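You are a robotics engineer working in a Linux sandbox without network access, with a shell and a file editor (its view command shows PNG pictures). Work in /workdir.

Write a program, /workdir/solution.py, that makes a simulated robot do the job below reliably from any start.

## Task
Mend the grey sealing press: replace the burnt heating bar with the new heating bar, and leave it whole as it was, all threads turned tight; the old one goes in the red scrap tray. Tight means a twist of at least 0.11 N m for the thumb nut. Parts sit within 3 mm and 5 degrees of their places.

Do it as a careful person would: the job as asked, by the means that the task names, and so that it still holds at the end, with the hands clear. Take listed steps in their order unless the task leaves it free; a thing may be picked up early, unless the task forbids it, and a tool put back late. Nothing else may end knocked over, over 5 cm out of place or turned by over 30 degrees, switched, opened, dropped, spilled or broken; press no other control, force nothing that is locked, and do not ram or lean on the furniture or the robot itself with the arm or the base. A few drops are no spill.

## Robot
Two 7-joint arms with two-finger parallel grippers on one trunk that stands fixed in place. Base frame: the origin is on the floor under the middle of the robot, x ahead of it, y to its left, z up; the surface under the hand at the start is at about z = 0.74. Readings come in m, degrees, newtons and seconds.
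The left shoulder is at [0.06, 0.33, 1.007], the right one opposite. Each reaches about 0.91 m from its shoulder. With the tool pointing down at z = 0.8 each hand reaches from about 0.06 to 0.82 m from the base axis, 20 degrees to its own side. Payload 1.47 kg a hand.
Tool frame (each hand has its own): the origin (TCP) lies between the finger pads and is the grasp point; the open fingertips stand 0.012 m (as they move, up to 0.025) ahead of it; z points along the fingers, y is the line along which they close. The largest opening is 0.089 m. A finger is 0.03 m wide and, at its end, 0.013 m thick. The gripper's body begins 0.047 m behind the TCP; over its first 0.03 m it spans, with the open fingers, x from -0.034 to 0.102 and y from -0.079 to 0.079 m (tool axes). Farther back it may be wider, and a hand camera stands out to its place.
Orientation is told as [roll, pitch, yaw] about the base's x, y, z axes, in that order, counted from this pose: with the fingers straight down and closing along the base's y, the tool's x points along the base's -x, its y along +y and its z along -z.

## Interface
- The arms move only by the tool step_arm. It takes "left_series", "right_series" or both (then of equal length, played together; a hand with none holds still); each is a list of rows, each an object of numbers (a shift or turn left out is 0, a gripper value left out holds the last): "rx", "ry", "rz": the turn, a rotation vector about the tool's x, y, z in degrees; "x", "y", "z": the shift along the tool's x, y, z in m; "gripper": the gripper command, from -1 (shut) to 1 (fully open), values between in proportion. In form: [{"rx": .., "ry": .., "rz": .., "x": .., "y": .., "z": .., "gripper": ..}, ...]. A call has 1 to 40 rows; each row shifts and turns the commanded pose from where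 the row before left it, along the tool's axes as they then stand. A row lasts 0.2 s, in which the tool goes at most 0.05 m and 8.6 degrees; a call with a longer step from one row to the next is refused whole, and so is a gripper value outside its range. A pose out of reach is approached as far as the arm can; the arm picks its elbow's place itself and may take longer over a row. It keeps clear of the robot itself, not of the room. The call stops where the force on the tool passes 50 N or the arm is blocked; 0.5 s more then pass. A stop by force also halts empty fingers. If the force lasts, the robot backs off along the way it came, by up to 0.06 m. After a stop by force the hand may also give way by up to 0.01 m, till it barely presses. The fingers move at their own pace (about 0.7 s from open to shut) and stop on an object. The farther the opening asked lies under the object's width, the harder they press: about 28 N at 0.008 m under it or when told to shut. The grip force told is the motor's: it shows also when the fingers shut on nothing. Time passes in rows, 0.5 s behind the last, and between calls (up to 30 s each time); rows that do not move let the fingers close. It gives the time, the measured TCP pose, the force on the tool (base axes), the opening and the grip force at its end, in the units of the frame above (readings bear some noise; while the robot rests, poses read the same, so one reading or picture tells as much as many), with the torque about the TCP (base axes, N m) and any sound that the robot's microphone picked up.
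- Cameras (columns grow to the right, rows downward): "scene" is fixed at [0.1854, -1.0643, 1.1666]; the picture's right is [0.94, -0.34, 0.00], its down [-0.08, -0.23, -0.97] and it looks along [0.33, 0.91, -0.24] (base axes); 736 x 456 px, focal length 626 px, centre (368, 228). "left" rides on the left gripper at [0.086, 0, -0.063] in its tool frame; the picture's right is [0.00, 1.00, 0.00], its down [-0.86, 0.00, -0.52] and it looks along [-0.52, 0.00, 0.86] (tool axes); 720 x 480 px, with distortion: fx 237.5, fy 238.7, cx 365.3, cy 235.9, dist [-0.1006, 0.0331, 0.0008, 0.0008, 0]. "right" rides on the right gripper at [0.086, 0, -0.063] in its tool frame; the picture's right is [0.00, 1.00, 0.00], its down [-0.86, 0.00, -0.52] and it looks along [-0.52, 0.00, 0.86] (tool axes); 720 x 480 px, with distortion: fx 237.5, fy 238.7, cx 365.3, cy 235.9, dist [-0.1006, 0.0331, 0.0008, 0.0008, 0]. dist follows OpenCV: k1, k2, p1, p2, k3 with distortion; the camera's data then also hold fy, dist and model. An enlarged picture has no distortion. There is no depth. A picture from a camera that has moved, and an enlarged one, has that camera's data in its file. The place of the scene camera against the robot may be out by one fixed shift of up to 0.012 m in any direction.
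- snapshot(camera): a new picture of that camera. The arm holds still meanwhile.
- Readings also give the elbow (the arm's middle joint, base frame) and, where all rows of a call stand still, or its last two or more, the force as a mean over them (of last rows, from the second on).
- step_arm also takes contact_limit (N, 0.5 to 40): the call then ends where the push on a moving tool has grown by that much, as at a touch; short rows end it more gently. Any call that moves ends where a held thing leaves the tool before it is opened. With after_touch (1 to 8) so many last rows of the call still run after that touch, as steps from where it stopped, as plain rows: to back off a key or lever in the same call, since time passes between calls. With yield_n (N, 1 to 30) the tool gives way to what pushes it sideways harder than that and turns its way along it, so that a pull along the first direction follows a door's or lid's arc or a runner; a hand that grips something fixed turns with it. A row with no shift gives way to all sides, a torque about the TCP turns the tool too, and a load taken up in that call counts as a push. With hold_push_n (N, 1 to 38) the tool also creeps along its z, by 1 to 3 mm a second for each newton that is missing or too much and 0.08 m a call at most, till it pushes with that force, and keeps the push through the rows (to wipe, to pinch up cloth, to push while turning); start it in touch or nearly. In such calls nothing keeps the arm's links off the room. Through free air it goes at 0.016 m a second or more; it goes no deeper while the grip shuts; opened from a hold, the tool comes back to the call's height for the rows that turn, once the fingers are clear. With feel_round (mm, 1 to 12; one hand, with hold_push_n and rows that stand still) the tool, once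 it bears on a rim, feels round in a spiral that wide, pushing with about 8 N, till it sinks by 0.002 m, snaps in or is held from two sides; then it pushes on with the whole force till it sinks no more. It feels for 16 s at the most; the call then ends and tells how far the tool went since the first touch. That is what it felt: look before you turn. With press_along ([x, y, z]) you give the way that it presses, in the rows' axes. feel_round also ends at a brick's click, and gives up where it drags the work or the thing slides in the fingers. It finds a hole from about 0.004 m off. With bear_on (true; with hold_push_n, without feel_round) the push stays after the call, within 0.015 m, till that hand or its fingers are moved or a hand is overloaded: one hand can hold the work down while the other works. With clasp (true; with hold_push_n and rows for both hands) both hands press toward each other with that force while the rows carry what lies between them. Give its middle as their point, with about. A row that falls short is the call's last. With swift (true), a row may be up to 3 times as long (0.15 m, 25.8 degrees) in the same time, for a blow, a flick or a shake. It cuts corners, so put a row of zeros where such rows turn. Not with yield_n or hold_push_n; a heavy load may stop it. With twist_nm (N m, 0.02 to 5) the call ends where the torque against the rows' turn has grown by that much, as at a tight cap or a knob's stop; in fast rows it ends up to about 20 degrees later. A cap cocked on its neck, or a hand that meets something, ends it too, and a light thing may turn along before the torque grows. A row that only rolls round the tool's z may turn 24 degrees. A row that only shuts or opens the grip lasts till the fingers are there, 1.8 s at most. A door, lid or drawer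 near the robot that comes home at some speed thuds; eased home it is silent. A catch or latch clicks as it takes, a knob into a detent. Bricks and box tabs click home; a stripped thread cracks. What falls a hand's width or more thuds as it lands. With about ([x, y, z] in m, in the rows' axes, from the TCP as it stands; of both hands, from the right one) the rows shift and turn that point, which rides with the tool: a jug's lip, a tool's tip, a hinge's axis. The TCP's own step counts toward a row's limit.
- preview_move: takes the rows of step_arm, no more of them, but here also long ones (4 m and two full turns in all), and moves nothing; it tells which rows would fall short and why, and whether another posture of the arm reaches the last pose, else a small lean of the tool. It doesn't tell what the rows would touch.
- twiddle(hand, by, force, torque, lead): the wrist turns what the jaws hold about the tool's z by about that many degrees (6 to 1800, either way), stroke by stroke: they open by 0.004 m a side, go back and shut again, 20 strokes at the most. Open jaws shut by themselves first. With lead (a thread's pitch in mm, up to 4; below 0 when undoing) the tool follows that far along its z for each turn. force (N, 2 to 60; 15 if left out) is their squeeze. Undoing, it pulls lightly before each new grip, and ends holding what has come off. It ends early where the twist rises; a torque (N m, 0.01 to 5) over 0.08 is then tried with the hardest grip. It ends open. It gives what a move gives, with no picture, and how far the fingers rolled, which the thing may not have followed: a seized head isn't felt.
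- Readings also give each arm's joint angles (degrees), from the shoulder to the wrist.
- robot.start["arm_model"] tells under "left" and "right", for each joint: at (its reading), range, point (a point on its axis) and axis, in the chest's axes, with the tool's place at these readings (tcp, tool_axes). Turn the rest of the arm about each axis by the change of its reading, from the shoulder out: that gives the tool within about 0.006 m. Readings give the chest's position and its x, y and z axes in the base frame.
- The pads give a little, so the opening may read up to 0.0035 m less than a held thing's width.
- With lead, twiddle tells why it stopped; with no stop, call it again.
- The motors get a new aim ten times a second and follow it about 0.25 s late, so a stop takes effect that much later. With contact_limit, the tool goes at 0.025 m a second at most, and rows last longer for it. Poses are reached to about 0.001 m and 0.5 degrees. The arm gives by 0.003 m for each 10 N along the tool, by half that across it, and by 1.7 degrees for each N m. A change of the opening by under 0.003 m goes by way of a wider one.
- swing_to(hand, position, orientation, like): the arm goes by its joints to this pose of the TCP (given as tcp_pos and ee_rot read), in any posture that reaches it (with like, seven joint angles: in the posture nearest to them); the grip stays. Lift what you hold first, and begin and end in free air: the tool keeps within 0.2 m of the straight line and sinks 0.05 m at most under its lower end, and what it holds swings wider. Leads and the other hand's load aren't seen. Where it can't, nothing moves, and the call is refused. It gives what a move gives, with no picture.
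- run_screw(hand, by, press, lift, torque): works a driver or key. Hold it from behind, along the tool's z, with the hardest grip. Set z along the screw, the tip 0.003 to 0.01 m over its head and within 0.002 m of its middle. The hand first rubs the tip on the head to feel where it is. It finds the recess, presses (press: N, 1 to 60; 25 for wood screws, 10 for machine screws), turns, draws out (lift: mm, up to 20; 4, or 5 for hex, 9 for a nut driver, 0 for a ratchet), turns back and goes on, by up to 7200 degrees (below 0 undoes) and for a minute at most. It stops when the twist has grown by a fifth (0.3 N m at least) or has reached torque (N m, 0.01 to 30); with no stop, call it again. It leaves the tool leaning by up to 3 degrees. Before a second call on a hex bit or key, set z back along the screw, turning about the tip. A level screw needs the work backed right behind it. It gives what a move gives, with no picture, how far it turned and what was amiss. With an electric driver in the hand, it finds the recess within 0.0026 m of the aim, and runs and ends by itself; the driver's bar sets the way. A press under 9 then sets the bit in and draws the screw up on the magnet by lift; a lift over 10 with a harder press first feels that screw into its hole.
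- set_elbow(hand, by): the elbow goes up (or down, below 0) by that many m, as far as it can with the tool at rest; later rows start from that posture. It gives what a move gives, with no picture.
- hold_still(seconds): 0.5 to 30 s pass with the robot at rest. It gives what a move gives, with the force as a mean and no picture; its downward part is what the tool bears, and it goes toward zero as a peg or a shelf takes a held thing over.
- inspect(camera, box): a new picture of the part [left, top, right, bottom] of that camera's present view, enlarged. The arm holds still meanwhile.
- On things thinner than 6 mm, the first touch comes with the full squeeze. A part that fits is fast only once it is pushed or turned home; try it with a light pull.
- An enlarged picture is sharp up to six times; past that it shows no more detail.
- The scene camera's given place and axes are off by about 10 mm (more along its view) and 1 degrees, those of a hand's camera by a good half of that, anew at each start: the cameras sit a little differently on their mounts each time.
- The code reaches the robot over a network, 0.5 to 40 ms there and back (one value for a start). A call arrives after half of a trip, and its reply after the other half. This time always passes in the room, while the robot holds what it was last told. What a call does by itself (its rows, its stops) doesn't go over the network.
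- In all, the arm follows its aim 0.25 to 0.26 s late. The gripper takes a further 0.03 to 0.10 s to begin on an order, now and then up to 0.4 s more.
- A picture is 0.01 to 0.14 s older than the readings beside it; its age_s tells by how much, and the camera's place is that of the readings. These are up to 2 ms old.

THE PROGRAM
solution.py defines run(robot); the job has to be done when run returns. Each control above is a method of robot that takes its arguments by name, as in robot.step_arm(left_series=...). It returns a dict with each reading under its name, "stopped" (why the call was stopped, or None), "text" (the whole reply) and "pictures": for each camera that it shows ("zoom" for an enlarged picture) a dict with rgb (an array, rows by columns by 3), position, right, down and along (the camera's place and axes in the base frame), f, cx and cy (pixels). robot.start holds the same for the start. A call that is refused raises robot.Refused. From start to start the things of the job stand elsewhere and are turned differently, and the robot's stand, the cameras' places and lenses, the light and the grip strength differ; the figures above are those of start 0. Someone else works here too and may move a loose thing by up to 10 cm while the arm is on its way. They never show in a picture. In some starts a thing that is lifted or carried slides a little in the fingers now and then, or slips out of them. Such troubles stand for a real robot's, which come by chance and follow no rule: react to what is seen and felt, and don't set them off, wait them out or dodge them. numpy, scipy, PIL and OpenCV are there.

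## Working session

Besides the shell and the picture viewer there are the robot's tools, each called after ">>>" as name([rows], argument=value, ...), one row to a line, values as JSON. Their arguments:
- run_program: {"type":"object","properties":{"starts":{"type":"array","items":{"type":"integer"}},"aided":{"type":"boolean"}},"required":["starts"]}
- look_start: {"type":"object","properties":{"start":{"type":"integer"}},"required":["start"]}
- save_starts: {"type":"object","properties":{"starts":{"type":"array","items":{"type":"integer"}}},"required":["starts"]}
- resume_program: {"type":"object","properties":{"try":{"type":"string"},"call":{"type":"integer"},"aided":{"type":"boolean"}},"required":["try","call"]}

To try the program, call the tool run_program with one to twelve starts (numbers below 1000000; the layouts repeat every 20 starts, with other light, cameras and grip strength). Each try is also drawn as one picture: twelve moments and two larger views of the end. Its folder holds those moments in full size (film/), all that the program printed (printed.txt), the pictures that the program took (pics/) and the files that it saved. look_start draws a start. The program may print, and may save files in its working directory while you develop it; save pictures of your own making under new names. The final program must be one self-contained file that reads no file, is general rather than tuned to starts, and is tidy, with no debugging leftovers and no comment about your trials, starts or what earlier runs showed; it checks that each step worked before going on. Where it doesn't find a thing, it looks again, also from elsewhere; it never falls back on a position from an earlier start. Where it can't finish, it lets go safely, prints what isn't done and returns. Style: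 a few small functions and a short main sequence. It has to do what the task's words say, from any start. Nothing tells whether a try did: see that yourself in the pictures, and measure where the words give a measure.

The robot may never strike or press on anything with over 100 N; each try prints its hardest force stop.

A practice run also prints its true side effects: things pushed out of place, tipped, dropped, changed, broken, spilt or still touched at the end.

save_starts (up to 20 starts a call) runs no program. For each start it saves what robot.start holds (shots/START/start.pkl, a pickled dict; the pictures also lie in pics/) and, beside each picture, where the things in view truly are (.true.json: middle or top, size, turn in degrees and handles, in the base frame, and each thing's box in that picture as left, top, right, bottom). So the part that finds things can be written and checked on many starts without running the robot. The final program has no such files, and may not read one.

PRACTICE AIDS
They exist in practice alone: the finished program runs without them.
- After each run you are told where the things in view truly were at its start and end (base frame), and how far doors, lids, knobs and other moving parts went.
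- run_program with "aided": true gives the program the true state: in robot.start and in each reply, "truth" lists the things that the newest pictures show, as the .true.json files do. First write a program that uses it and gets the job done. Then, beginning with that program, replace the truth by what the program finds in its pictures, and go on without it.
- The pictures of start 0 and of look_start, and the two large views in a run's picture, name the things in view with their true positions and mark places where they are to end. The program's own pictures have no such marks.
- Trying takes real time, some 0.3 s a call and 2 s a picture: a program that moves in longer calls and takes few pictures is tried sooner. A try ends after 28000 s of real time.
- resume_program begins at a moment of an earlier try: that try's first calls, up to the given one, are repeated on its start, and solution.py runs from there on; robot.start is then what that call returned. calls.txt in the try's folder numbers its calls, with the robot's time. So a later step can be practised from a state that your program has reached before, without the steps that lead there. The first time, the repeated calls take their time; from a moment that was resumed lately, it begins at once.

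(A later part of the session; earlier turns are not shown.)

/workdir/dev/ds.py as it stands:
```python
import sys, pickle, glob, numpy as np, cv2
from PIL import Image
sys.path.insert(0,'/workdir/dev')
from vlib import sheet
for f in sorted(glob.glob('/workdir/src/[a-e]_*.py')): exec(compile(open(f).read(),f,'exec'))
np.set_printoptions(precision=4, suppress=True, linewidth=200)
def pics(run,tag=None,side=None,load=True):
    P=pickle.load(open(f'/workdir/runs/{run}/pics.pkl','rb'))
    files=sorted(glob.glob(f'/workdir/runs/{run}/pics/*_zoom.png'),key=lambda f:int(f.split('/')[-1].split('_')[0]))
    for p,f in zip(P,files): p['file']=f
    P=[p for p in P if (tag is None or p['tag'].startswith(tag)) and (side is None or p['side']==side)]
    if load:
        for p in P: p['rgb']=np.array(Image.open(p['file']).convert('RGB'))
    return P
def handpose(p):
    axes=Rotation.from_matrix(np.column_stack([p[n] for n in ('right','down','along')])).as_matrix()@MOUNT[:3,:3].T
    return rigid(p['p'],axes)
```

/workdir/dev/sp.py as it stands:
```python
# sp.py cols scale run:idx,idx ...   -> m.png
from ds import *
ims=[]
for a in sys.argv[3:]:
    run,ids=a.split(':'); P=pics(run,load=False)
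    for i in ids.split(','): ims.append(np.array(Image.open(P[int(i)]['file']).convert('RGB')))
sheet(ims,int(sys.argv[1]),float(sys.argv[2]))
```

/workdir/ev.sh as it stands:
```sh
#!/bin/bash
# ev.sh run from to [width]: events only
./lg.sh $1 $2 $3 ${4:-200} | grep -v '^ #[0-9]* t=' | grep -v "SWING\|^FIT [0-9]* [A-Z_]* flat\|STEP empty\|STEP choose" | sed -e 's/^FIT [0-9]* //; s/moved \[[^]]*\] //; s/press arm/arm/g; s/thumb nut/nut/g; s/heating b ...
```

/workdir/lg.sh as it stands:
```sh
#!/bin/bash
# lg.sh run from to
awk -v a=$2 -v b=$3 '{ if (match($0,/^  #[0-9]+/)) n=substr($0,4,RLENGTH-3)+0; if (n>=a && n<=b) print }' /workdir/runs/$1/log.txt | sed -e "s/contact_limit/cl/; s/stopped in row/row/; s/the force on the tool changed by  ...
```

```bash
cd /workdir; ./ev.sh 029_start223 1058 1400 150 | grep -v "^HOME\|^ARM loose.*agree \[0\.[0-5]\|SEARCH\|STEP peer\|STEP move\|PARK" | sed 's/\[(\[0.619[^)]*), /[/'; echo ----; ./ev.sh 029_start223 36 160 150 | grep -v "^HOME\|^ARM loose.*agree \[0\.[0-5]\|SEARCH\|STEP peer\|STEP move\|PARK" | sed 's/\[(\[0.619[^)]*), /[/'; echo ---; ./ev.sh 029_start221 449 680 150 | grep -v "^HOME\|STEP peer\|STEP move\|PARK" | grep -v "loose.*agree \[0\.[0-2]" | head -40
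```

```text
STEP put #1059 t=1524.6 ['right', '[619.2 -60.4 804.] [91.5]']
PRINT INJECTED DROP after row 21
PRINT the arm slipped out of the right hand; trying again
ARM loose [498.4 -130.3 738.2] [0.2 -1.4 116.9] agree [0.75, 0.67] [([0.502, -0.113, 0
ARM loose [497.3 -130.3 739.3] [0.5 -2.4 117.4] agree [0.73, 0.69] [([0.502, -0.113, 0.7
STEP rake #1100 t=1591.5 ['arm [497.3 -130.3 739.3] [0.5 -2.4 117.4]']
ARM loose [497.8 -130.4 738.] [0.2 -1.7 117.2] agree [0.7, 0.65] [([0.502, -0.113, 0.
ARM loose [497.3 -130.2 739.7] [0.4 -2.7 117.5] agree [0.7, 0.69] [([0.502, -0.113, 0.7
STEP rake #1147 t=1690.5 ['arm [497.3 -130.2 739.7] [0.4 -2.7 117.5]']
ARM loose [497.3 -130.5 738.9] [0.1 -2. 117.4] agree [0.69, 0.61] [([0.501, -0.113, 0
ARM loose [497.8 -130.2 739.5] [0.3 -2. 117.] agree [0.71, 0.66] [([0.501, -0.113, 0.7
STEP rake #1192 t=1780.8 ['arm [497.8 -130.2 739.5] [0.3 -2. 117.]']
ARM loose [497.3 -130.3 738.9] [0.1 -2. 117.2] agree [0.67, 0.67] [([0.501, -0.113, 0
ARM loose [497.2 -130.1 739.7] [0.3 -2.4 117.3] agree [0.7, 0.66] [([0.501, -0.113, 0.7
STEP rake #1238 t=1878.7 ['arm [497.2 -130.1 739.7] [0.3 -2.4 117.3]']
ARM loose [498.1 -129.3 736.1] [0. -1. 116.6] agree [0.62, 0.6] [([0.501, -0.113, 0.7
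ARM loose [497.3 -130.1 738.5] [0.4 -1.9 116.9] agree [0.7, 0.69] [([0.501, -0.113, 0.
STEP rake #1284 t=1972.6 ['arm [497.3 -130.1 738.5] [0.4 -1.9 116.9]']
ARM loose [524.7 -117. 740.3] [0.7 -0.2 112.5] agree [0.92, 1.0] [([0.519, -0.103, 0.
ARM loose [524.5 -116.8 740.4] [0.8 -0.3 112.5] agree [0.89, 1.0] [([0.519, -0.103, 0.7
STEP pick #1330 t=2074.6 ['right', 'arm [525. -116.7 740.] [112.5]', '[517.4 -98.2 774.] [112.5]']
STEP put #1337 t=2086.7 ['right', '[619.3 -60.5 804.] [91.5]']
ARM hand [619.7 -60.7 833.8] [-0.1 -0. 91.8] agree [0.62, 1.0] [([0.619, -0.046, 0.85
PRINT the arm does not go down into its place; trying again
STEP put #1346 t=2100.7 ['right', '[574. -414. 740.] [175.]']
PRINT the arm slipped out of the right hand; trying again
ARM loose [572.1 -416. 742.4] [0.5 -1.5 176.5] agree [0.91, 1.0] [([0.558, -0.415, 0.
ARM loose [572.5 -415.9 740.9] [-0.1 -0.8 176.6] agree [0.97, 1.0] [([0.558, -0.415,
STEP pick #1372 t=2134.4 ['right', 'arm [572.5 -415.9 740.9] [-0.1 -0.8 176.6]', '[573. -416. 774.9] [-0.1 -0.8 176.6]']
STEP put #1379 t=2147.4 ['right', '[619.4 -60.4 804.] [91.5]']
ARM hand [620.7 -61.9 838.9] [0. -0.2 91.5] agree [1.0, 1.0] [([0.62, -0.047, 0.859],
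ARM loose [618.9 -60.1 804.8] [0.3 -0.3 91.7] agree [0.99, 1.0] [([0.619, -0.045, 0.827
PRINT The press is mended, and the burnt bar is in the scrap tray.
----
STEP put #36 t=53.2 ['right', '[574. -414. 740.] [175.]']
PRINT INJECTED DROP after row 32
PRINT the arm slipped out of the right hand; trying again
ARM loose [486.6 -435.1 726.4] [-0.6 -1.9 166.1] agree [0.7, 0.34] [([0.479, -0.427, 
PEER [496.7 -425.4 742.9] [0. 0.3 164.5] -90 [([0.479, -0.427, 0.761], -14.0, 62)]
STEP pick #84 t=153.6 ['right', 'arm lie -90 [496.7 -425.4 742.9] [0. 0.3 164.5]', '[496.5 -425.4 776.9] [0. -0.3 -15.5]']
STEP lay_aside #91 t=172.1 ['right', 'arm lie -90 [496.7 -425.4 742.9] [0. 0.3 164.5]']
STEP hand_over #91 t=172.1 ['right']
PRINT the arm slipped out of the left hand; trying again
PEER [424.1 -2.3 760.5] [0. -7.5 12.] -90 [([0.438, 0.005, 0.779], -167.0, 10)]
ARM loose [427.3 2.8 754.4] [0.3 -9.5 12.7] agree [1.0, 0.86] [([0.438, 0.005, 0.779],
STEP pick #151 t=292.9 ['right', 'arm [427.3 2.8 754.4] [0.3 -9.5 12.7]', '[421.9 1.3 787.9] [0.3 -9.5 12.7]']
STEP lay_aside #160 t=311.7 ['right', 'arm [427.3 2.8 754.4] [0.3 -9.5 12.7]']
STEP put #160 t=311.7 ['right', '[428. 2. 740.] [-60.]']
---
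PRINT the new bar slipped out of the left hand; trying again
SEARCH new bar [85, 86] 0.22 None [442 204 792] 102 | 0.16 None [438 94 740] 63 | 0.16 None [452 204 752] 92
SEARCH new bar [85, 86] 0.16 None [438 94 740] 63 | 0.16 None [452 204 752] 92 | 0.15 None [478 200 792] 66
NEW_BAR loose [434.3 91.6 741.9] [-0. 0.1 62.5] agree [0.39, 0.53] [([0.491, 0.084, 0.748], -80.0, 62)]
NEW_BAR loose [434.3 91.5 741.9] [-0. 0.1 62.5] agree [0.39, 0.53] [([0.491, 0.084, 0.748], -80.0, 62)]
SEARCH new bar [85, 86] 0.35 90 [696 24 792] 24 | 0.34 90 [704 70 740] 87 | 0.33 90 [696 72 752] 87
PEER [696. 24. 792.] [24.] None [([0.491, 0.084, 0.748], -80.0, 62)]
SEARCH new bar [85, 86] 0.34 90 [704 70 740] 87 | 0.34 90 [692 66 792] 162 | 0.33 90 [696 72 752] 87
PEER [704. 70. 740.] [87.] None [([0.491, 0.084, 0.748], -80.0, 62)]
SEARCH new bar [101, 102] 0.08 None [422 -20 752] 75 | 0.08 None [420 -16 740] 75 | 0.07 None [458 154 792] 69
SEARCH new bar [101, 102] 0.35 90 [770 192 752] 89 | 0.34 90 [774 184 770] 89 | 0.32 90 [770 200 740] 89
PEER [770. 192. 752.] [90.] None [([0.491, 0.084, 0.748], -80.0, 62)]
SEARCH new bar [101, 102] 0.34 90 [770 164 752] 89 | 0.33 90 [774 158 770] 89 | 0.32 90 [770 162 792] 89
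PEER [770. 164. 752.] [90.] None [([0.491, 0.084, 0.748], -80.0, 62)]
SEARCH new bar [109, 110] 0.18 None [488 84 740] 99 | 0.13 None [486 78 752] 99 | 0.10 None [710 10 792] 89
NEW_BAR loose [487.1 83. 739.5] [-0.2 -1.4 101.8] agree [0.48, 0.31] [([0.491, 0.084, 0.748], -80.0, 62)]
NEW_BAR loose [487.1 83. 739.6] [-0.2 -1.4 101.8] agree [0.48, 0.31] [([0.491, 0.084, 0.748], -80.0, 62)]
SEARCH new bar [109, 110] 0.14 None [434 94 740] 63 | 0.11 None [696 146 752] 150 | 0.10 None [710 10 792] 89
SEARCH new bar [109, 110] 0.39 90 [692 -108 770] 21 | 0.37 90 [664 -110 792] 21 | 0.37 90 [678 4 804] 57
PEER [692. -108. 770.] [21.] None [([0.491, 0.084, 0.748], -80.0, 62)]
SEARCH new bar [109, 110] 0.37 90 [664 -110 792] 21 | 0.37 90 [678 4 804] 57 | 0.36 90 [488 84 740] 99
PEER [664. -110. 792.] [21.] None [([0.491, 0.084, 0.748], -80.0, 62)]
SEARCH new bar [121, 122] 0.19 None [412 -24 752] 92 | 0.18 None [408 -60 740] 99 | 0.14 None [438 214 792] 111
NEW_BAR loose [407.9 -22.6 744.2] [0. 1.3 95.6] agree [0.31, 0.11] [([0.491, 0.084, 0.748], -80.0, 62)]
NEW_BAR loose [407.9 -22.9 746.] [0. 0.7 95.9] agree [0.33, 0.11] [([0.491, 0.084, 0.748], -80.0, 62)]
SEARCH new bar [121, 122] 0.18 None [408 -60 740] 99 | 0.16 None [402 216 752] 89 | 0.14 None [438 214 792] 111
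NEW_BAR loose [407.6 -65.8 740.2] [-0.1 2.4 97.4] agree [1.0, 0.41] [([0.491, 0.084, 0.748], -80.0, 62)]
NEW_BAR loose [407.5 -65.9 739.8] [-0.2 2.7 97.5] agree [1.0, 0.42] [([0.491, 0.084, 0.748], -80.0, 62)]
SEARCH new bar [121, 122] 0.44 90 [692 168 792] 165 | 0.43 90 [700 168 804] 162 | 0.39 90 [706 74 740] 87
PEER [692. 168. 792.] [165.] None [([0.491, 0.084, 0.748], -80.0, 62)]
SEARCH new bar [121, 122] 0.42 90 [710 32 804] 42 | 0.42 90 [694 -168 792] 84 | 0.39 90 [706 74 740] 87
PEER [710. 32. 804.] [42.] None [([0.491, 0.084, 0.748], -80.0, 62)]
PRINT the new bar is not to be found; trying again
SEARCH new bar [141, 142] 0.24 None [438 206 792] 105 | 0.19 None [452 204 752] 92 | 0.17 None [438 94 740] 63
SEARCH new bar [141, 142] 0.19 None [452 204 752] 92 | 0.17 None [438 94 740] 63 | 0.14 None [472 202 792] 72
SEARCH new bar [141, 142] 0.44 90 [320 -30 740] 89 | 0.41 90 [694 26 792] 24 | 0.38 90 [402 190 752] 147
PEER [320. -30. 740.] [90.] None [([0.491, 0.084, 0.748], -80.0, 62)]
SEARCH new bar [141, 142] 0.42 90 [320 -56 740] 89 | 0.41 90 [694 26 792] 24 | 0.38 90 [402 190 752] 147
PEER [320. -56. 740.] [90.] None [([0.491, 0.084, 0.748], -80.0, 62)]
SEARCH new bar [157, 158] 0.07 None [458 156 792] 72 | 0.06 None [416 -22 740] 75 | 0.06 None [422 -22 752] 75
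```

```bash
cd /workdir; grep -h -B1 "out of reach, app" runs/029_start22[1278]/log.txt | grep -v "^--" | sed 's/  */ /g' | cut -c1-260 | head -24; ./lg.sh 029_start223 91 106 150 | grep "^ #"; cd dev; python sp.py 2 0.9 029_start221:85,109
```

```text
 #511 t=783.8 l 32 p=[0.6874 0.1723 0.93 ] r=[ 0.1 0. 89.9] F=[ 0. -0.1 0.6] Tz=-0.02 w=0.0889 q=[ 4.1 38.8 15.5] 
 #514 t=786.2 l 2 p=[0.7448 0.1736 0.9299] r=[ 0. 0. 89.9] F=[ 0.4 -0.1 0.7] Tz=0.0 w=0.0889 q=[10. 64. 12.9] ['left hand out of reach, approached as far as the arm can: row 2 (row 2: the arm is stretched; short by 0.004 m and 0.0 degrees)']
 #597 t=896.5 l 26 p=[0.6557 0.0616 0.9321] r=[ 0. 0.2 41.9] F=[0.4 0. 0.4] Tz=0.01 w=0.0889 q=[ 7.8 42.3 27. ] 
 #600 t=898.6 l 2 p=[0.6901 0.0196 0.9295] r=[ 0. -0.2 42.1] F=[ 0.2 -0.7 -0.7] Tz=0.03 w=0.0889 q=[21.9 65.8 22.6] ['left hand out of reach, approached as far as the arm can: row 2 (row 2: the arm is stretched; short by 0.006 m and 0.0 degrees)']
 #671 t=1005.2 l 2 p=[0.7368 0.14 0.9308] r=[-0.3 -0.1 89.9] F=[-0.2 -0.5 0.2] Tz=0.02 w=0.0889 q=[ 18. 66.2 -12.8] 
 #674 t=1007.0 l 1 p=[0.7368 0.1401 0.9313] r=[-0.3 0. 90.2] F=[ 0. 0. -0.8] Tz=0.0 w=0.0889 q=[ 17.8 66.8 -12.9] ['left hand out of reach, approached as far as the arm can: row 1 (row 1: the arm is stretched; short by 0.015 m and 0.0 degrees)']
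 #720 t=1059.4 l 2 p=[0.7014 0.044 0.9315] r=[-0.1 0.1 86.9] F=[-0.1 0.8 0. ] Tz=-0.03 w=0.0889 q=[ 26.4 63.5 -10.5] 
 #723 t=1061.1 l 1 p=[0.703 0.0467 0.9315] r=[-0.2 0.1 86.9] F=[-0.6 0.6 -0.2] Tz=0.02 w=0.0889 q=[ 25.8 64.5 -10. ] ['left hand out of reach, approached as far as the arm can: row 1 (row 1: the arm is stretched; short by 0.016 m and 0.0 degrees)']
 #761 t=1104.9 l 2 p=[0.7011 0.0416 0.9291] r=[-0.2 0. 87. ] F=[ 0.4 0.2 -1.1] Tz=0.01 w=0.0889 q=[25.6 63.8 -6. ] 
 #764 t=1106.7 l 1 p=[0.702 0.0436 0.9298] r=[-0.2 0. 87.1] F=[ 1. -0.3 0.2] Tz=-0.03 w=0.0889 q=[25.4 63.7 -6. ] ['left hand out of reach, approached as far as the arm can: row 1 (row 1: the arm is stretched; short by 0.019 m and 0.0 degrees)']
 #832 t=1200.9 l 8 p=[0.6805 0.1409 0.9282] r=[ 0.1 -0.1 89.8] F=[-0.1 -0.9 0.8] Tz=0.02 w=0.0889 q=[ 41. 44.7 -39.9] 
 #835 t=1203.2 l 2 p=[0.7362 0.1425 0.9293] r=[ 0. 0.1 90.4] F=[0.2 0.2 0.3] Tz=-0.01 w=0.0889 q=[ 20.8 67.6 -31.9] ['left hand out of reach, approached as far as the arm can: row 2 (row 2: the arm is stretched; short by 0.005 m and 0.0 degrees)']
STEP peer #908 t=1303.6 ['left', 'new heating bar [509.4 81.6 827.3] [-0.1 0.2 98.5]', '[720. 160. 792.] [ 0. 0. 165.]']
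 #909 t=1306.9 l 4 p=[0.7291 0.1163 0.9288] r=[ 0.1 0. 165.1] F=[ 0.4 0.4 -0.1] Tz=0.0 w=0.0889 q=[12.4 66.2 27.6] ['left hand out of reach, approached as far as the arm can: row 4 (row 4: the arm is stretched; short by 0.021 m and 0.0 degrees)']
 #91 t=172.1 r 7 {'cl': 14} p=[0.4965 -0.4242 0.7977] r=[-0.1 -0.4 -15.3] F=[0.1 -0.3 -3.] Tz=0.04 w=0.0374 q=[-86.5 47.8 78.3] 
 #92 t=173.8 r 6 p=[0.4961 -0.426 0.9013] r=[-0.2 -0.4 -15.3] F=[-0.6 -0.6 -2.9] Tz=0.0 w=0.0374 q=[-96. 44.7 95.7] 
 #93 t=179.2 r 24 p=[0.4198 0.0012 0.9389] r=[0.2 0. -179.8] F=[0.5 0.4 -3.3] Tz=-0.01 w=0.0368 q=[-86.7 -8.7 127.2] 
 #94 t=180.9 r 6 p=[0.4195 0.0003 0.9398] r=[-45. -0.1 -179.8] F=[0. 0.2 -1.8] Tz=-0.03 w=0.0368 q=[-76.7 14.8 110.9] 
 #95 t=185.0 l 18 p=[0.4697 0.1532 1.0621] r=[0. -0.2 179.9] F=[-0.4 0.1 0.3] Tz=0.01 w=0.089 q=[-5.6 -7.1 27.] 
 #96 t=186.1 l 1 g p=[0.4697 0.1534 1.062] r=[0. -0.2 179.9] F=[0.6 1. 0.4] Tz=0.01 w=0.0608 q=[-5.6 -7.1 26.9] 
 #97 t=188.6 l 10 p=[0.4705 0.06 0.9708] r=[44.8 0. 179.8] F=[0. -0.8 -0.2] Tz=0.01 w=0.0608 q=[0.4 -3.6 17.6] 
 #98 t=191.3 l 11 {'cl': 8} p=[0.4699 0.027 0.9364] r=[44.8 0.1 179.9] F=[-0.6 0.5 0.8] Tz=0.0 w=0.0608 q=[3.3 1.8 20.4] 
 #99 t=192.4 l 1 g p=[0.4693 0.0276 0.9356] r=[44.6 0.4 179.7] F=[0. 1.7 -1.] Tz=-0.06 w=0.034 q=[3.4 1.7 20.5] 
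 #100 t=193.5 r 1 g p=[0.42 -0.0001 0.9402] r=[-44.9 0.1 179.7] F=[0. 0.5 0.8] Tz=-0.03 w=0.0567 q=[-77.2 15. 111.5] 
 #101 t=196.4 r 11 p=[0.4195 -0.1272 1.0676] r=[0. 0.1 179.7] F=[0.4 0. 0.3] Tz=0.01 w=0.0567 q=[-116.3 15.3 150.2] 
 #102 t=197.5 r 1 g p=[0.4195 -0.1273 1.0676] r=[0. 0.1 179.7] F=[0. -0.2 0.] Tz=-0.03 w=0.0889 q=[-116.2 15.3 150.2] 
 #103 t=201.4 r 17 p=[0.3595 -0.4497 1.0588] r=[0.1 0.2 -60.1] F=[-0.1 -0.4 0.] Tz=-0.01 w=0.0889 q=[-114.9 66.7 133.] 
 #104 SWING right [-21.4, -30.7, -0.3, 130.0, -0.1, 80.5, -141.6] [0.3599, -0.45, 1.0603]
 #105 t=206.7 l 6 p=[0.4692 0.0262 0.9356] r=[-0.1 0.5 -180.] F=[-0.1 0.7 0.1] Tz=-0.02 w=0.0308 q=[14.9 9.8 23.1] 
 #106 t=207.6 l 1 g p=[0.4691 0.0263 0.936] r=[-0.1 0.2 180.] F=[0.9 0.5 0.2] Tz=0.01 w=0.0423 q=[14.9 9.9 23.1] ['heard: thud']
```

View /workdir/m.png

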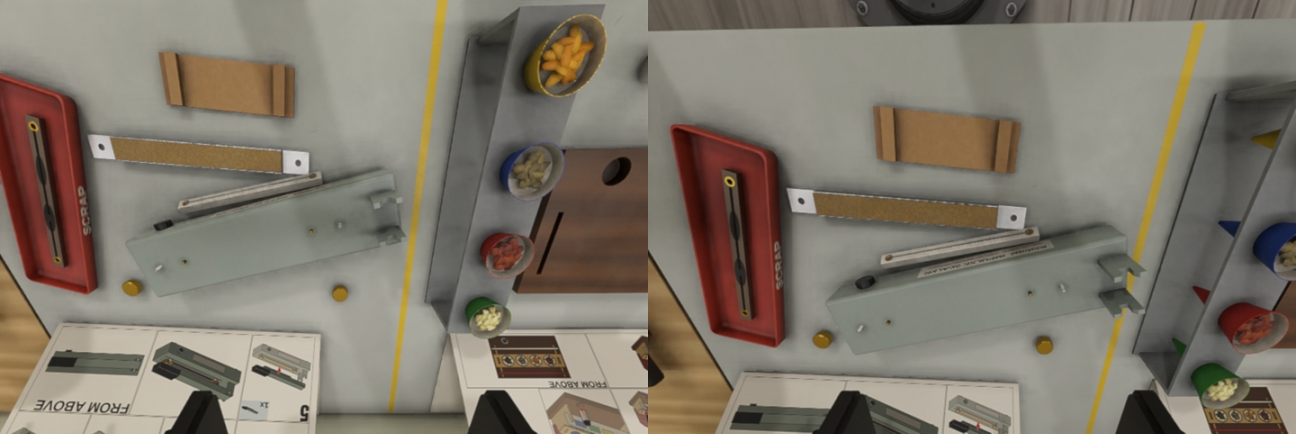

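```bash
cd /workdir; ls; wc -l src/*; cat src/a_geom.py src/b_view.py
```

```text
dev
ev.sh
lg.sh
m.png
m_scene0.png
m_scene1.png
mk.sh
mont.py
pics
runs
shots
solution.py
src
src_018
src_023
src_024
start0
summ.py
xmk.sh
   73 src/a_geom.py
  238 src/b_view.py
  129 src/c_parts.py
  207 src/d_hand.py
  616 src/e_job.py
 1263 total
"""Replaces the burnt heating bar of the sealing press.

The press is a stack: body, heating bar on two pins, cloth cover on two studs, two thumb nuts, arm in its forks.
The parts are found with the hand cameras, which are calibrated on their own fingers, and are seated by touch.
"""
import itertools
from dataclasses import dataclass

import cv2
import numpy as np
from scipy.spatial.transform import Rotation

UP = np.array([0.0, 0.0, 1.0])
TABLE = 0.74
RANDOM = np.random.default_rng(0)


# ---------------------------------------------------------------- poses (4 x 4 matrices)

def pose(x=0.0, y=0.0, z=0.0, yaw=0.0):
    return rigid([x, y, z], Rotation.from_euler("z", yaw, degrees=True).as_matrix())


def rigid(position, axes):
    return np.vstack([np.column_stack([axes, position]), [0, 0, 0, 1]])


def nudge(step):
    """The pose for a shift and a rotation vector."""
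    return rigid(step[:3], Rotation.from_rotvec(step[3:]).as_matrix())


def leaning(roll=0.0, pitch=0.0):
    return nudge(np.radians([0, 0, 0, roll, pitch, 0]))


def levelled(frame):
    return pose(*frame[:3, 3], yaw_of(frame))


def between(a, b):
    """The shift and rotation vector that lead from pose a to pose b, in a's axes."""
    change = np.linalg.inv(a) @ b
    return np.r_[change[:3, 3], Rotation.from_matrix(change[:3, :3]).as_rotvec()]


def stages(start, end, pace, turn):
    """Poses on the straight way to an end, at most pace (m) and turn (degrees) apart."""
    way = between(start, end)
    count = int(max(np.linalg.norm(way[:3]) / pace, np.degrees(np.linalg.norm(way[3:])) / turn)) + 1
    return [start @ nudge(way * (i + 1) / count) for i in range(count)]


def carried(frame, points):
    return np.asarray(points) @ frame[:3, :3].T + frame[:3, 3]


def yaw_of(frame):
    return np.degrees(np.arctan2(frame[1, 0], frame[0, 0]))


def apart(a, b):
    """The level distance between two poses."""
    return np.linalg.norm(a[:2, 3] - b[:2, 3])


def unit(vectors):
    return vectors / np.linalg.norm(vectors, axis=-1, keepdims=True)


def lattice(xs, ys, zs):
    return np.array([(x, y, z) for x in xs for y in ys for z in zs], float)



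# ---------------------------------------------------------------- pictures

SHADES = {  # each is low on the bare bench and near 1 on its material
    "brass": lambda r, g, b: (g - b) / np.clip(g, 0.3, 0.8) / 0.6,
    "cloth": lambda r, g, b: np.minimum((r - b) / (r + 0.1), 2 * (g - b) / (g + 0.1)) / 0.36,
    "red": lambda r, g, b: (r - 1.3 * g) / (r + 0.1) / 0.35,
    "black": lambda r, g, b: (0.66 - np.maximum(r, g)) / 0.4,
    "pale": lambda r, g, b: (g - 0.8) / 0.6,
    "dim": lambda r, g, b: (1.1 - r) / 0.6,
    "green": lambda r, g, b: (g - r) / (g + 0.1) / 0.04,
}


def bench_colour(rgb):
    pixels = rgb.reshape(-1, 3).astype(float)
    grey = (pixels.max(axis=1) < 1.25 * pixels.min(axis=1)) & (pixels.min(axis=1) > 0.6 * np.median(pixels))
    return np.median(pixels[grey], axis=0)


class View:
    """An undistorted picture, white-balanced on the bench, and its camera's pose."""

    def __init__(self, picture, camera, tint):
        self.rgb = (picture["rgb"] / tint).astype(np.float32)
        self.camera, self.eye = camera, camera[:3, 3]
        self.focal = picture["f"]
        self.centre = np.array([picture["cx"], picture["cy"]]) - 0.5
        self.clear = np.ones(self.rgb.shape[:2], np.float32)

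    def pixels(self, points):
        local = carried(np.linalg.inv(self.camera), points)
        return (self.centre + self.focal * local[..., :2] / np.maximum(local[..., 2:], 0.005)).astype(np.float32)

    def hide(self, points):
        cv2.fillConvexPoly(self.clear, cv2.convexHull(self.pixels(points).astype(np.int32)), 0)

    def colours(self, points):
        """The colours at a 2-D array of points, and which of these are in sight."""
        at = self.pixels(points)
        return cv2.remap(self.rgb, at, None, cv2.INTER_LINEAR), cv2.remap(self.clear, at, None, cv2.INTER_LINEAR) > 0.99

    def shade(self, name, points):
        rgb, seen = self.colours(points)
        return np.clip(SHADES[name](*np.moveaxis(rgb, -1, 0)), 0, 1), seen


def mean_shade(shade, views, points):
    """A shade at a 2-D array of points, as the mean of the views that see each."""
    values, seen = zip(*(view.shade(shade, points) for view in views))
    return np.sum(np.multiply(values, seen), axis=0) / np.maximum(np.sum(seen, axis=0, dtype=np.float32), 1)


# ---------------------------------------------------------------- fits to close pictures

@dataclass
class Outline:
    """Points on an edge, run anticlockwise round a shade."""
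    shade: str
    points: np.ndarray
    tangents: np.ndarray
    wall: float = 0.0  # the height of the side below the edge
    rounding: float = 0.0  # the radius by which the surface stands off from the points


def lines(shade, segments, **options):
    segments = np.array(segments, float)
    points = np.concatenate([np.linspace(start, end, 24) for start, end in segments])
    return Outline(shade, points, np.repeat(unit(segments[:, 1] - segments[:, 0]), 24, axis=0), **options)


def sides(shade, back, front, y, z, **options):
    return lines(shade, [[(back, -y, z), (front, -y, z)], [(front, y, z), (back, y, z)]], **options)


def ends(shade, back, front, y, z, **options):
    return lines(shade, [[(back, y, z), (back, -y, z)], [(front, -y, z), (front, y, z)]], **options)


def ring(x, radius, z, count):
    angles = np.linspace(0, 2 * np.pi, count, endpoint=False)
    return np.column_stack([x + radius * np.cos(angles), radius * np.sin(angles), np.full(count, z)])


def circle(shade, x, radius, z, **options):
    return Outline(shade, ring(x, radius, z, 32), np.cross(UP, ring(0, 1, 0, 32)), **options)


def edges(outline, frame, view, reach):
    """Look across the outline for its edge: the points in sight, the ways across, the offsets, the contrasts."""
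    points, tangents = carried(frame, outline.points), outline.tangents @ frame[:3, :3].T
    facing = np.sum(np.cross(tangents, frame[:3, 2]) * (view.eye - points), axis=1) > 0
    points = points - np.outer(facing * outline.wall, frame[:3, 2])
    across = unit(np.cross(points - view.eye, tangents))
    points = points + outline.rounding * across
    offsets = np.linspace(-1.5 * reach, 1.5 * reach, 61)
    profile, seen = view.shade(outline.shade, points[:, None] + offsets[:, None] * across[:, None])
    fall = cv2.filter2D(profile, -1, np.array([[1, 2, 2, 1, 0, -1, -2, -2, -1]]) / 6)[:, 10:-10]
    near = fall >= 0.7 * fall.max(axis=1, keepdims=True)
    near &= np.abs(np.arange(41) - fall.argmax(axis=1)[:, None]) < 8
    offset = np.sum(near * fall * offsets[10:-10], axis=1) / np.maximum(np.sum(near * fall, axis=1), 1e-6)
    seen = seen[:, 10:-10].all(axis=1)
    return points[seen], across[seen], offset[seen], fall.max(axis=1)[seen]


def agreement(outlines, frame, views):
    """The share of its points in sight that lie on an edge, for the worst of the outlines."""
    shares = []
    for outline in outlines:
        _, _, offset, contrast = map(np.concatenate, zip(*(edges(outline, frame, view, 0.002) for view in views)))
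        shares.append(np.sum((np.abs(offset) < 0.0009) & (contrast > 0.08)) / max(len(offset), 16))
    return min(shares)


def fit(outlines, views, start, freedom, reach):
    """Shift and turn a frame, by about its freedom (m, degrees), till its outlines lie on edges within reach."""
    stiffness = 0.0003 / np.maximum(np.r_[freedom[:3], np.radians(freedom[3:])], 1e-7)
    frame = start
    for reach in np.r_[reach, np.geomspace(reach, 0.001, 6), 0.001]:
        found = [edges(outline, frame, view, reach) for view in views for outline in outlines]
        points, across, offset, contrast = map(np.concatenate, zip(*found))
        slopes = np.hstack([across @ frame[:3, :3], np.cross(points - frame[:3, 3], across) @ frame[:3, :3]])
        step = np.zeros(6)
        for scale in (1.0, 0.5, 0.25, 0.15, 0.15):
            miss = offset - slopes @ step
            weight = np.clip(contrast / 0.2, 0, 1) / (1 + (miss / (scale * reach)) ** 2)
            step = np.linalg.solve(slopes.T * weight @ slopes + np.diag(stiffness ** 2),
                                   slopes.T * weight @ offset - stiffness ** 2 * between(start, frame))
        frame = frame @ nudge(step)
    return frame


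def roughness(views, frame, half_side):
    """How much the brightness varies from millimetre to millimetre over a square, in the calmest view."""
    span = np.arange(-half_side, half_side, 0.001)
    points = carried(frame, lattice(span, span, [0])).reshape(len(span), -1, 3)
    return min(np.hypot(*np.gradient(np.log(view.colours(points)[0][..., 0] + 0.02))).mean() for view in views)


def likeness(marks, views, positions, axes):
    """How well the views show all of the marks, for each of many frames."""
    contrasts = []
    for shade, on, off in marks:
        points = positions[:, None] + np.vstack([on, off]) @ axes.transpose(0, 2, 1)
        values = mean_shade(shade, views, points)
        contrasts.append(values[:, :len(on)].mean(axis=1) - values[:, len(on):].mean(axis=1))
    return np.prod(np.maximum(contrasts, 0.01), axis=0) ** (1 / len(marks))


def home_in(marks, views, guess, overhang):
    """The likeliest frame for marks that may slope, found by drawing ever closer samples: its score and the frame."""
    mean = np.r_[guess[:3, 3], np.radians(yaw_of(guess)), 0]
    spread = np.diag(np.r_[[0.005 + 0.1 * overhang] * 3, 0.013 / (overhang + 0.013), 0.2] ** 2)
    for count in (6000, 3000, *[600] * 12):
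        samples = RANDOM.multivariate_normal(mean, spread, count)
        samples[:, 4] = np.clip(samples[:, 4], -0.7, 0.7)
        samples[:, 2] = np.maximum(samples[:, 2], TABLE + overhang * np.abs(np.sin(samples[:, 4])))
        scores = likeness(marks, views, samples[:, :3], Rotation.from_euler("ZY", samples[:, 3:]).as_matrix())
        best = np.argsort(scores)[-40:]
        mean, spread = samples[best].mean(axis=0), 1.5 * np.cov(samples[best].T)
    return scores[best].mean(), rigid(mean[:3], Rotation.from_euler("ZY", mean[3:]).as_matrix())


# ---------------------------------------------------------------- charts of the bench, from wide pictures

CELL = 0.002
GRID = np.stack(np.meshgrid(np.arange(0.24, 0.78, CELL), np.arange(-0.56, 0.44, CELL), [0.0], indexing="ij"), -1)[:, :, 0]


def distances(point):
    return np.linalg.norm(GRID[..., :2] - point[:2], axis=-1)


def cells_of(points):
    return np.round((points - GRID[0, 0])[..., :2] / CELL).astype(np.int32)


def read_off(chart, points):
    rows, columns = np.clip(cells_of(points), 0, np.array(chart.shape) - 1).T
    return chart[rows, columns]


def covered(points):
    """A chart of what lies within the hull of some points."""
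    return cv2.fillConvexPoly(np.zeros(GRID.shape[:2], np.uint8), cv2.convexHull(cells_of(points)[:, ::-1].copy()), 1) > 0


def widened(chart, margin):
    return cv2.dilate(chart.astype(np.float32), np.ones([2 * round(margin / CELL) + 1] * 2))


def clearance(free):
    """A chart of how far it is to the nearest cell that is not free."""
    return cv2.distanceTransform(np.pad(np.uint8(free), 1), cv2.DIST_L2, 5)[1:-1, 1:-1] * CELL


def shifted(chart, offsets):
    """For each offset, the chart as read that far from each of its cells."""
    cells = np.round(offsets[:, :2] / CELL).astype(int)
    margin, (rows, columns) = np.abs(cells).max(), chart.shape
    padded = np.pad(chart, margin)
    return [padded[i:i + rows, j:j + columns] for i, j in cells + margin]


def best_frame(scores, z):
    """The highest score of (yaw, chart of scores) pairs, and its frame."""
    score, cell, yaw = max((chart.max(), chart.argmax(), yaw) for yaw, chart in scores)
    return score, pose(*GRID.reshape(-1, 3)[cell, :2], z, yaw)


def search(marks, period, views, z, bias, contrast=1.0):
    """Where something that lies at a height shows all of its marks best: the score and the frame."""
    charts = [mean_shade(shade, views, GRID + UP * (z + on[0, 2])) for shade, on, _ in marks]

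    def score(turn):
        return np.min([sum(shifted(chart, carried(turn, on))) / len(on) - sum(shifted(chart, carried(turn, off))) / len(off)
                       for chart, (_, on, off) in zip(charts, marks)], axis=0)

    return best_frame(((yaw, score(pose(yaw=yaw)) / contrast + bias) for yaw in range(0, period, 3 if period > 90 else period)), z)


def bare_table(views):
    """Charts of where the grey bench lies bare, and the wooden table beside it."""
    bench, wood = np.zeros((2, *GRID.shape[:2]), bool)
    for view in views:
        rgb, seen = view.colours(GRID + UP * TABLE)
        r, g, b = np.moveaxis(cv2.GaussianBlur(rgb, (0, 0), 1) + 0.01, -1, 0)
        smooth = np.hypot(*np.gradient(np.log(g))) < 0.02
        bench |= wide_patches(seen & smooth & (np.abs(r / b - 1) < 0.12) & (g > 0.7))
        wood |= wide_patches(seen & (np.abs(r / g - 1.25) < 0.22) & (np.abs(b / g - 0.65) < 0.18) & (g > 0.55))
    return bench, wood


def wide_patches(chart):
    opened = cv2.morphologyEx(chart.astype(np.uint8), cv2.MORPH_OPEN, np.ones((7, 7)))
    _, labels, stats, _ = cv2.connectedComponentsWithStats(opened, connectivity=4)
    return (labels > 0) & (stats[labels, cv2.CC_STAT_AREA] * CELL ** 2 > 0.015)
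```

```bash
cd /workdir; cat src/c_parts.py
```

```text
# ---------------------------------------------------------------- the parts

@dataclass(eq=False)
class Lie:
    """How a part looks when it has fallen on its side or back, in a frame under its middle."""
    roll: int  # from upright
    width: float
    contrast: float  # the likeness to expect of its marks
    marks: list


@dataclass(eq=False)
class Shape:
    """A part's looks and measures, in a frame at the middle of its underside whose x runs along it."""
    outlines: list  # edges to fit in close pictures
    marks: list  # a shade, points that have it and points that don't: to find the part in wide pictures
    sights: list  # x and radius of what the close pictures take in
    extent: tuple  # back, front, half width, height
    period: int  # it looks the same after a turn by so many degrees
    width: float = 0.0  # between the fingers
    grip: float = 0.03  # the TCP's height when it is grasped
    play: float = 0.0  # on its seat
    lies: tuple = ()

    def spine(self):
        back, front, half_width, _ = self.extent
        return lattice(np.linspace(back + half_width, front - half_width, 21), [0], [0])

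    def flanks(self):
        back, front, half_width, _ = self.extent
        return lattice(np.linspace(back, front, 2 + int((front - back) / 0.02)), (-half_width, half_width), [0])

    def turns(self):
        return [pose(yaw=yaw) for yaw in range(0, 360, self.period)]


@dataclass(eq=False)
class Part:
    name: str
    shape: Shape
    levels: tuple  # the heights at which it may stand
    support: "Part" = None  # what it belongs on in the end
    place: np.ndarray = None  # and where, in the frame of that
    frame: np.ndarray = None  # where it was last seen
    lie: Lie = None  # how it lay then, if not upright
    parking: np.ndarray = None  # where it is to lie meanwhile

    def seat(self):
        return self.support.frame @ self.place

    def goal(self):
        return self.seat() if self.parking is None else self.parking

    def opening(self):
        return self.lie.width + 0.014 if self.lie else self.shape.width + 0.02


def corners(extent):
    back, front, half_width, height = extent
    return lattice((back, front), (-half_width, half_width), (0, height))


def spot(x, radius, margin, z):
    return "brass", ring(x, radius, z, 6), ring(x, radius + margin, z, 10)


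def strip(shade, back, front, y, z):
    xs = np.linspace(back + 0.005, front - 0.005, 7)
    beside = lattice(xs, (-y - 0.008, y + 0.008), [z]), lattice((back - 0.008, front + 0.008), np.linspace(-y, y, 5), [z])
    return shade, lattice(xs, (0.005 - y, y - 0.005), [z]), np.vstack(beside)


def band(shade, back, front, y, z, middle=0.0):
    """Like a strip, but with its points close to the edges."""
    xs, ys = np.linspace(back + 0.003, front - 0.003, 7), middle + y * np.array([-0.6, 0.6])
    beside = lattice(xs, (middle - y - 0.004, middle + y + 0.004), [z]), lattice((back - 0.005, front + 0.005), ys, [z])
    return shade, lattice(xs, ys, [z]), np.vstack(beside)


def joined(mark, on, off):
    return mark[0], np.vstack([mark[1], on]), np.vstack([mark[2], off])


BODY = 0.792  # the top of the press's body, whose frame lies there, with x toward the forks
PIN, STUD, FORK = 0.082, 0.116, 0.17  # along the press
NUT_TIGHT, NUT_LOOSE, ARM_SEAT = 0.003, 0.008, 0.012  # above the body
HANDLE, KNURL = dict(wall=0.008, rounding=0.0087), dict(wall=0.0102, rounding=0.0007)
TABS = (-0.122, -0.108, 0.108, 0.122)

ARM_LIES = (Lie(180, 0.036, 0.7, [band("black", -0.148, -0.11, 0.018, 0.015), band("red", -0.095, 0.095, 0.0095, 0.042)]),
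            *(Lie(90 * side, 0.042, 0.6, [band("black", -0.148, -0.057, 0.014, 0.028, -side * 0.01),
                                     band("green", -0.05, 0.185, 0.012, 0.03, -side * 0.005)]) for side in (-1, 1)))
COVER_LIES = (Lie(180, 0.025, 0.95, [band("cloth", -0.096, 0.096, 0.009, 0.007)]),
              Lie(90, 0.012, 0.5, [joined(band("pale", -0.098, 0.098, 0.006, 0.025),
                                     lattice(TABS, [0.0048], [0.024]), lattice(TABS, [-0.0048], [0.024]))]))
NUT_LIES = (Lie(180, 0.023, 0.8, [("brass", ring(0, 0.01, 0.006, 16), ring(0, 0.0155, 0.006, 16))]),
            Lie(90, 0.023, 0.8, [("brass", np.vstack([lattice((-0.004, 0, 0.004), (-0.0098, 0.0098), [0.011]),
                                                 lattice([0.0095], (-0.006, 0, 0.006), [0.011])]),
                             np.vstack([lattice((-0.0095, 0.0155), (-0.007, 0, 0.007), [0.011]),
                                        lattice([0], (-0.015, 0.015), [0.011]), lattice([0.0105], (-0.011, 0.011), [0.011])]))]))

ARM = Shape([sides("black", -0.135, -0.07, 0.01, 0.0371, **HANDLE), ends("black", -0.141, -0.064, 0.009, 0.0371, **HANDLE)],
            [strip("black", -0.147, -0.057, 0.018, 0.04),
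             ("green", lattice(np.linspace(-0.03, 0.12, 8), (-0.006, 0.006), [0.033]), ring(-0.2, 0.02, 0.033, 8))],
            [(-0.1, 0.055)], (-0.15, 0.185, 0.019, 0.045), 360, width=0.031, grip=0.034, lies=ARM_LIES)
COVER = Shape([sides("cloth", -0.093, 0.093, 0.0115, 0.0117), ends("cloth", -0.0978, 0.0978, 0.009, 0.0117)],
              [strip("cloth", -0.098, 0.098, 0.012, 0.012)], [(-0.085, 0.035), (0.085, 0.035)],
              (-0.129, 0.129, 0.013, 0.012), 180, width=0.0253, grip=0.0275, play=0.0015, lies=COVER_LIES)
NEW_BAR, OLD_BAR = (
    Shape([circle("brass", x, 0.005, 0.0094) for x in (-PIN, PIN)],
          [("brass", ring(x, 0.003, 0.009, 6), lattice(np.linspace(0.6 * x, 0.88 * x, 4), [0], [0.009])) for x in (-PIN, PIN)]
          + [strip(shade, -0.07, 0.07, 0.008, 0.009)], [(-PIN, 0.02), (PIN, 0.02)],
          (-0.092, 0.092, 0.007, 0.009), 180, width=0.0139, grip=0.027, play=0.001,
          lies=(Lie(90, 0.014, 0.6, [band(shade, -0.092, 0.092, 0.006, 0.011)]),))
    for shade in ("pale", "dim"))
NUT = Shape([circle("brass", 0, 0.0106, 0.0148, **KNURL)], [spot(0, 0.006, 0.016, 0.012)],
            [(0, 0.025)], (-0.012, 0.012, 0.012, 0.016), 10, width=0.0225, grip=0.0315, lies=NUT_LIES)
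TRAY = Shape([sides("red", -0.105, 0.105, 0.0424, 0.021, wall=0.016), ends("red", -0.1224, 0.1224, 0.028, 0.021, wall=0.016)],
             [strip("red", -0.125, 0.125, 0.046, 0.015)], [(-0.085, 0.07), (0.085, 0.07)], (-0.123, 0.123, 0.043, 0.022), 180)
PINS = Shape([circle("brass", x, 0.002, 0.006, wall=0.006) for x in (-PIN, PIN)],
             [spot(x, 0.001, 0.007, 0.003) for x in (-PIN, PIN)], NEW_BAR.sights, NEW_BAR.extent, 180)
NUTS = Shape([circle("brass", x, 0.0106, NUT_TIGHT + 0.0148, **KNURL) for x in (-STUD, STUD)],
             [spot(x, 0.006, 0.016, NUT_TIGHT + 0.012) for x in (-STUD, STUD)],
             [(-STUD, 0.025), (STUD, 0.025)], COVER.extent, 180)
PRESS_BLOCKS = ((-0.148, 0.187, 0.041, 0), (-0.135, -0.095, 0.049, -0.015), (0.157, 0.187, 0.028, 0.047),  # body, knob, forks
                (-0.119, -0.113, 0.003, 0.012), (0.113, 0.119, 0.003, 0.012))  # studs
CARD, TRAY_FLOOR = (-0.06, 0.06, 0.025, 0.012), (-0.118, 0.118, 0.038, 0.004)
```

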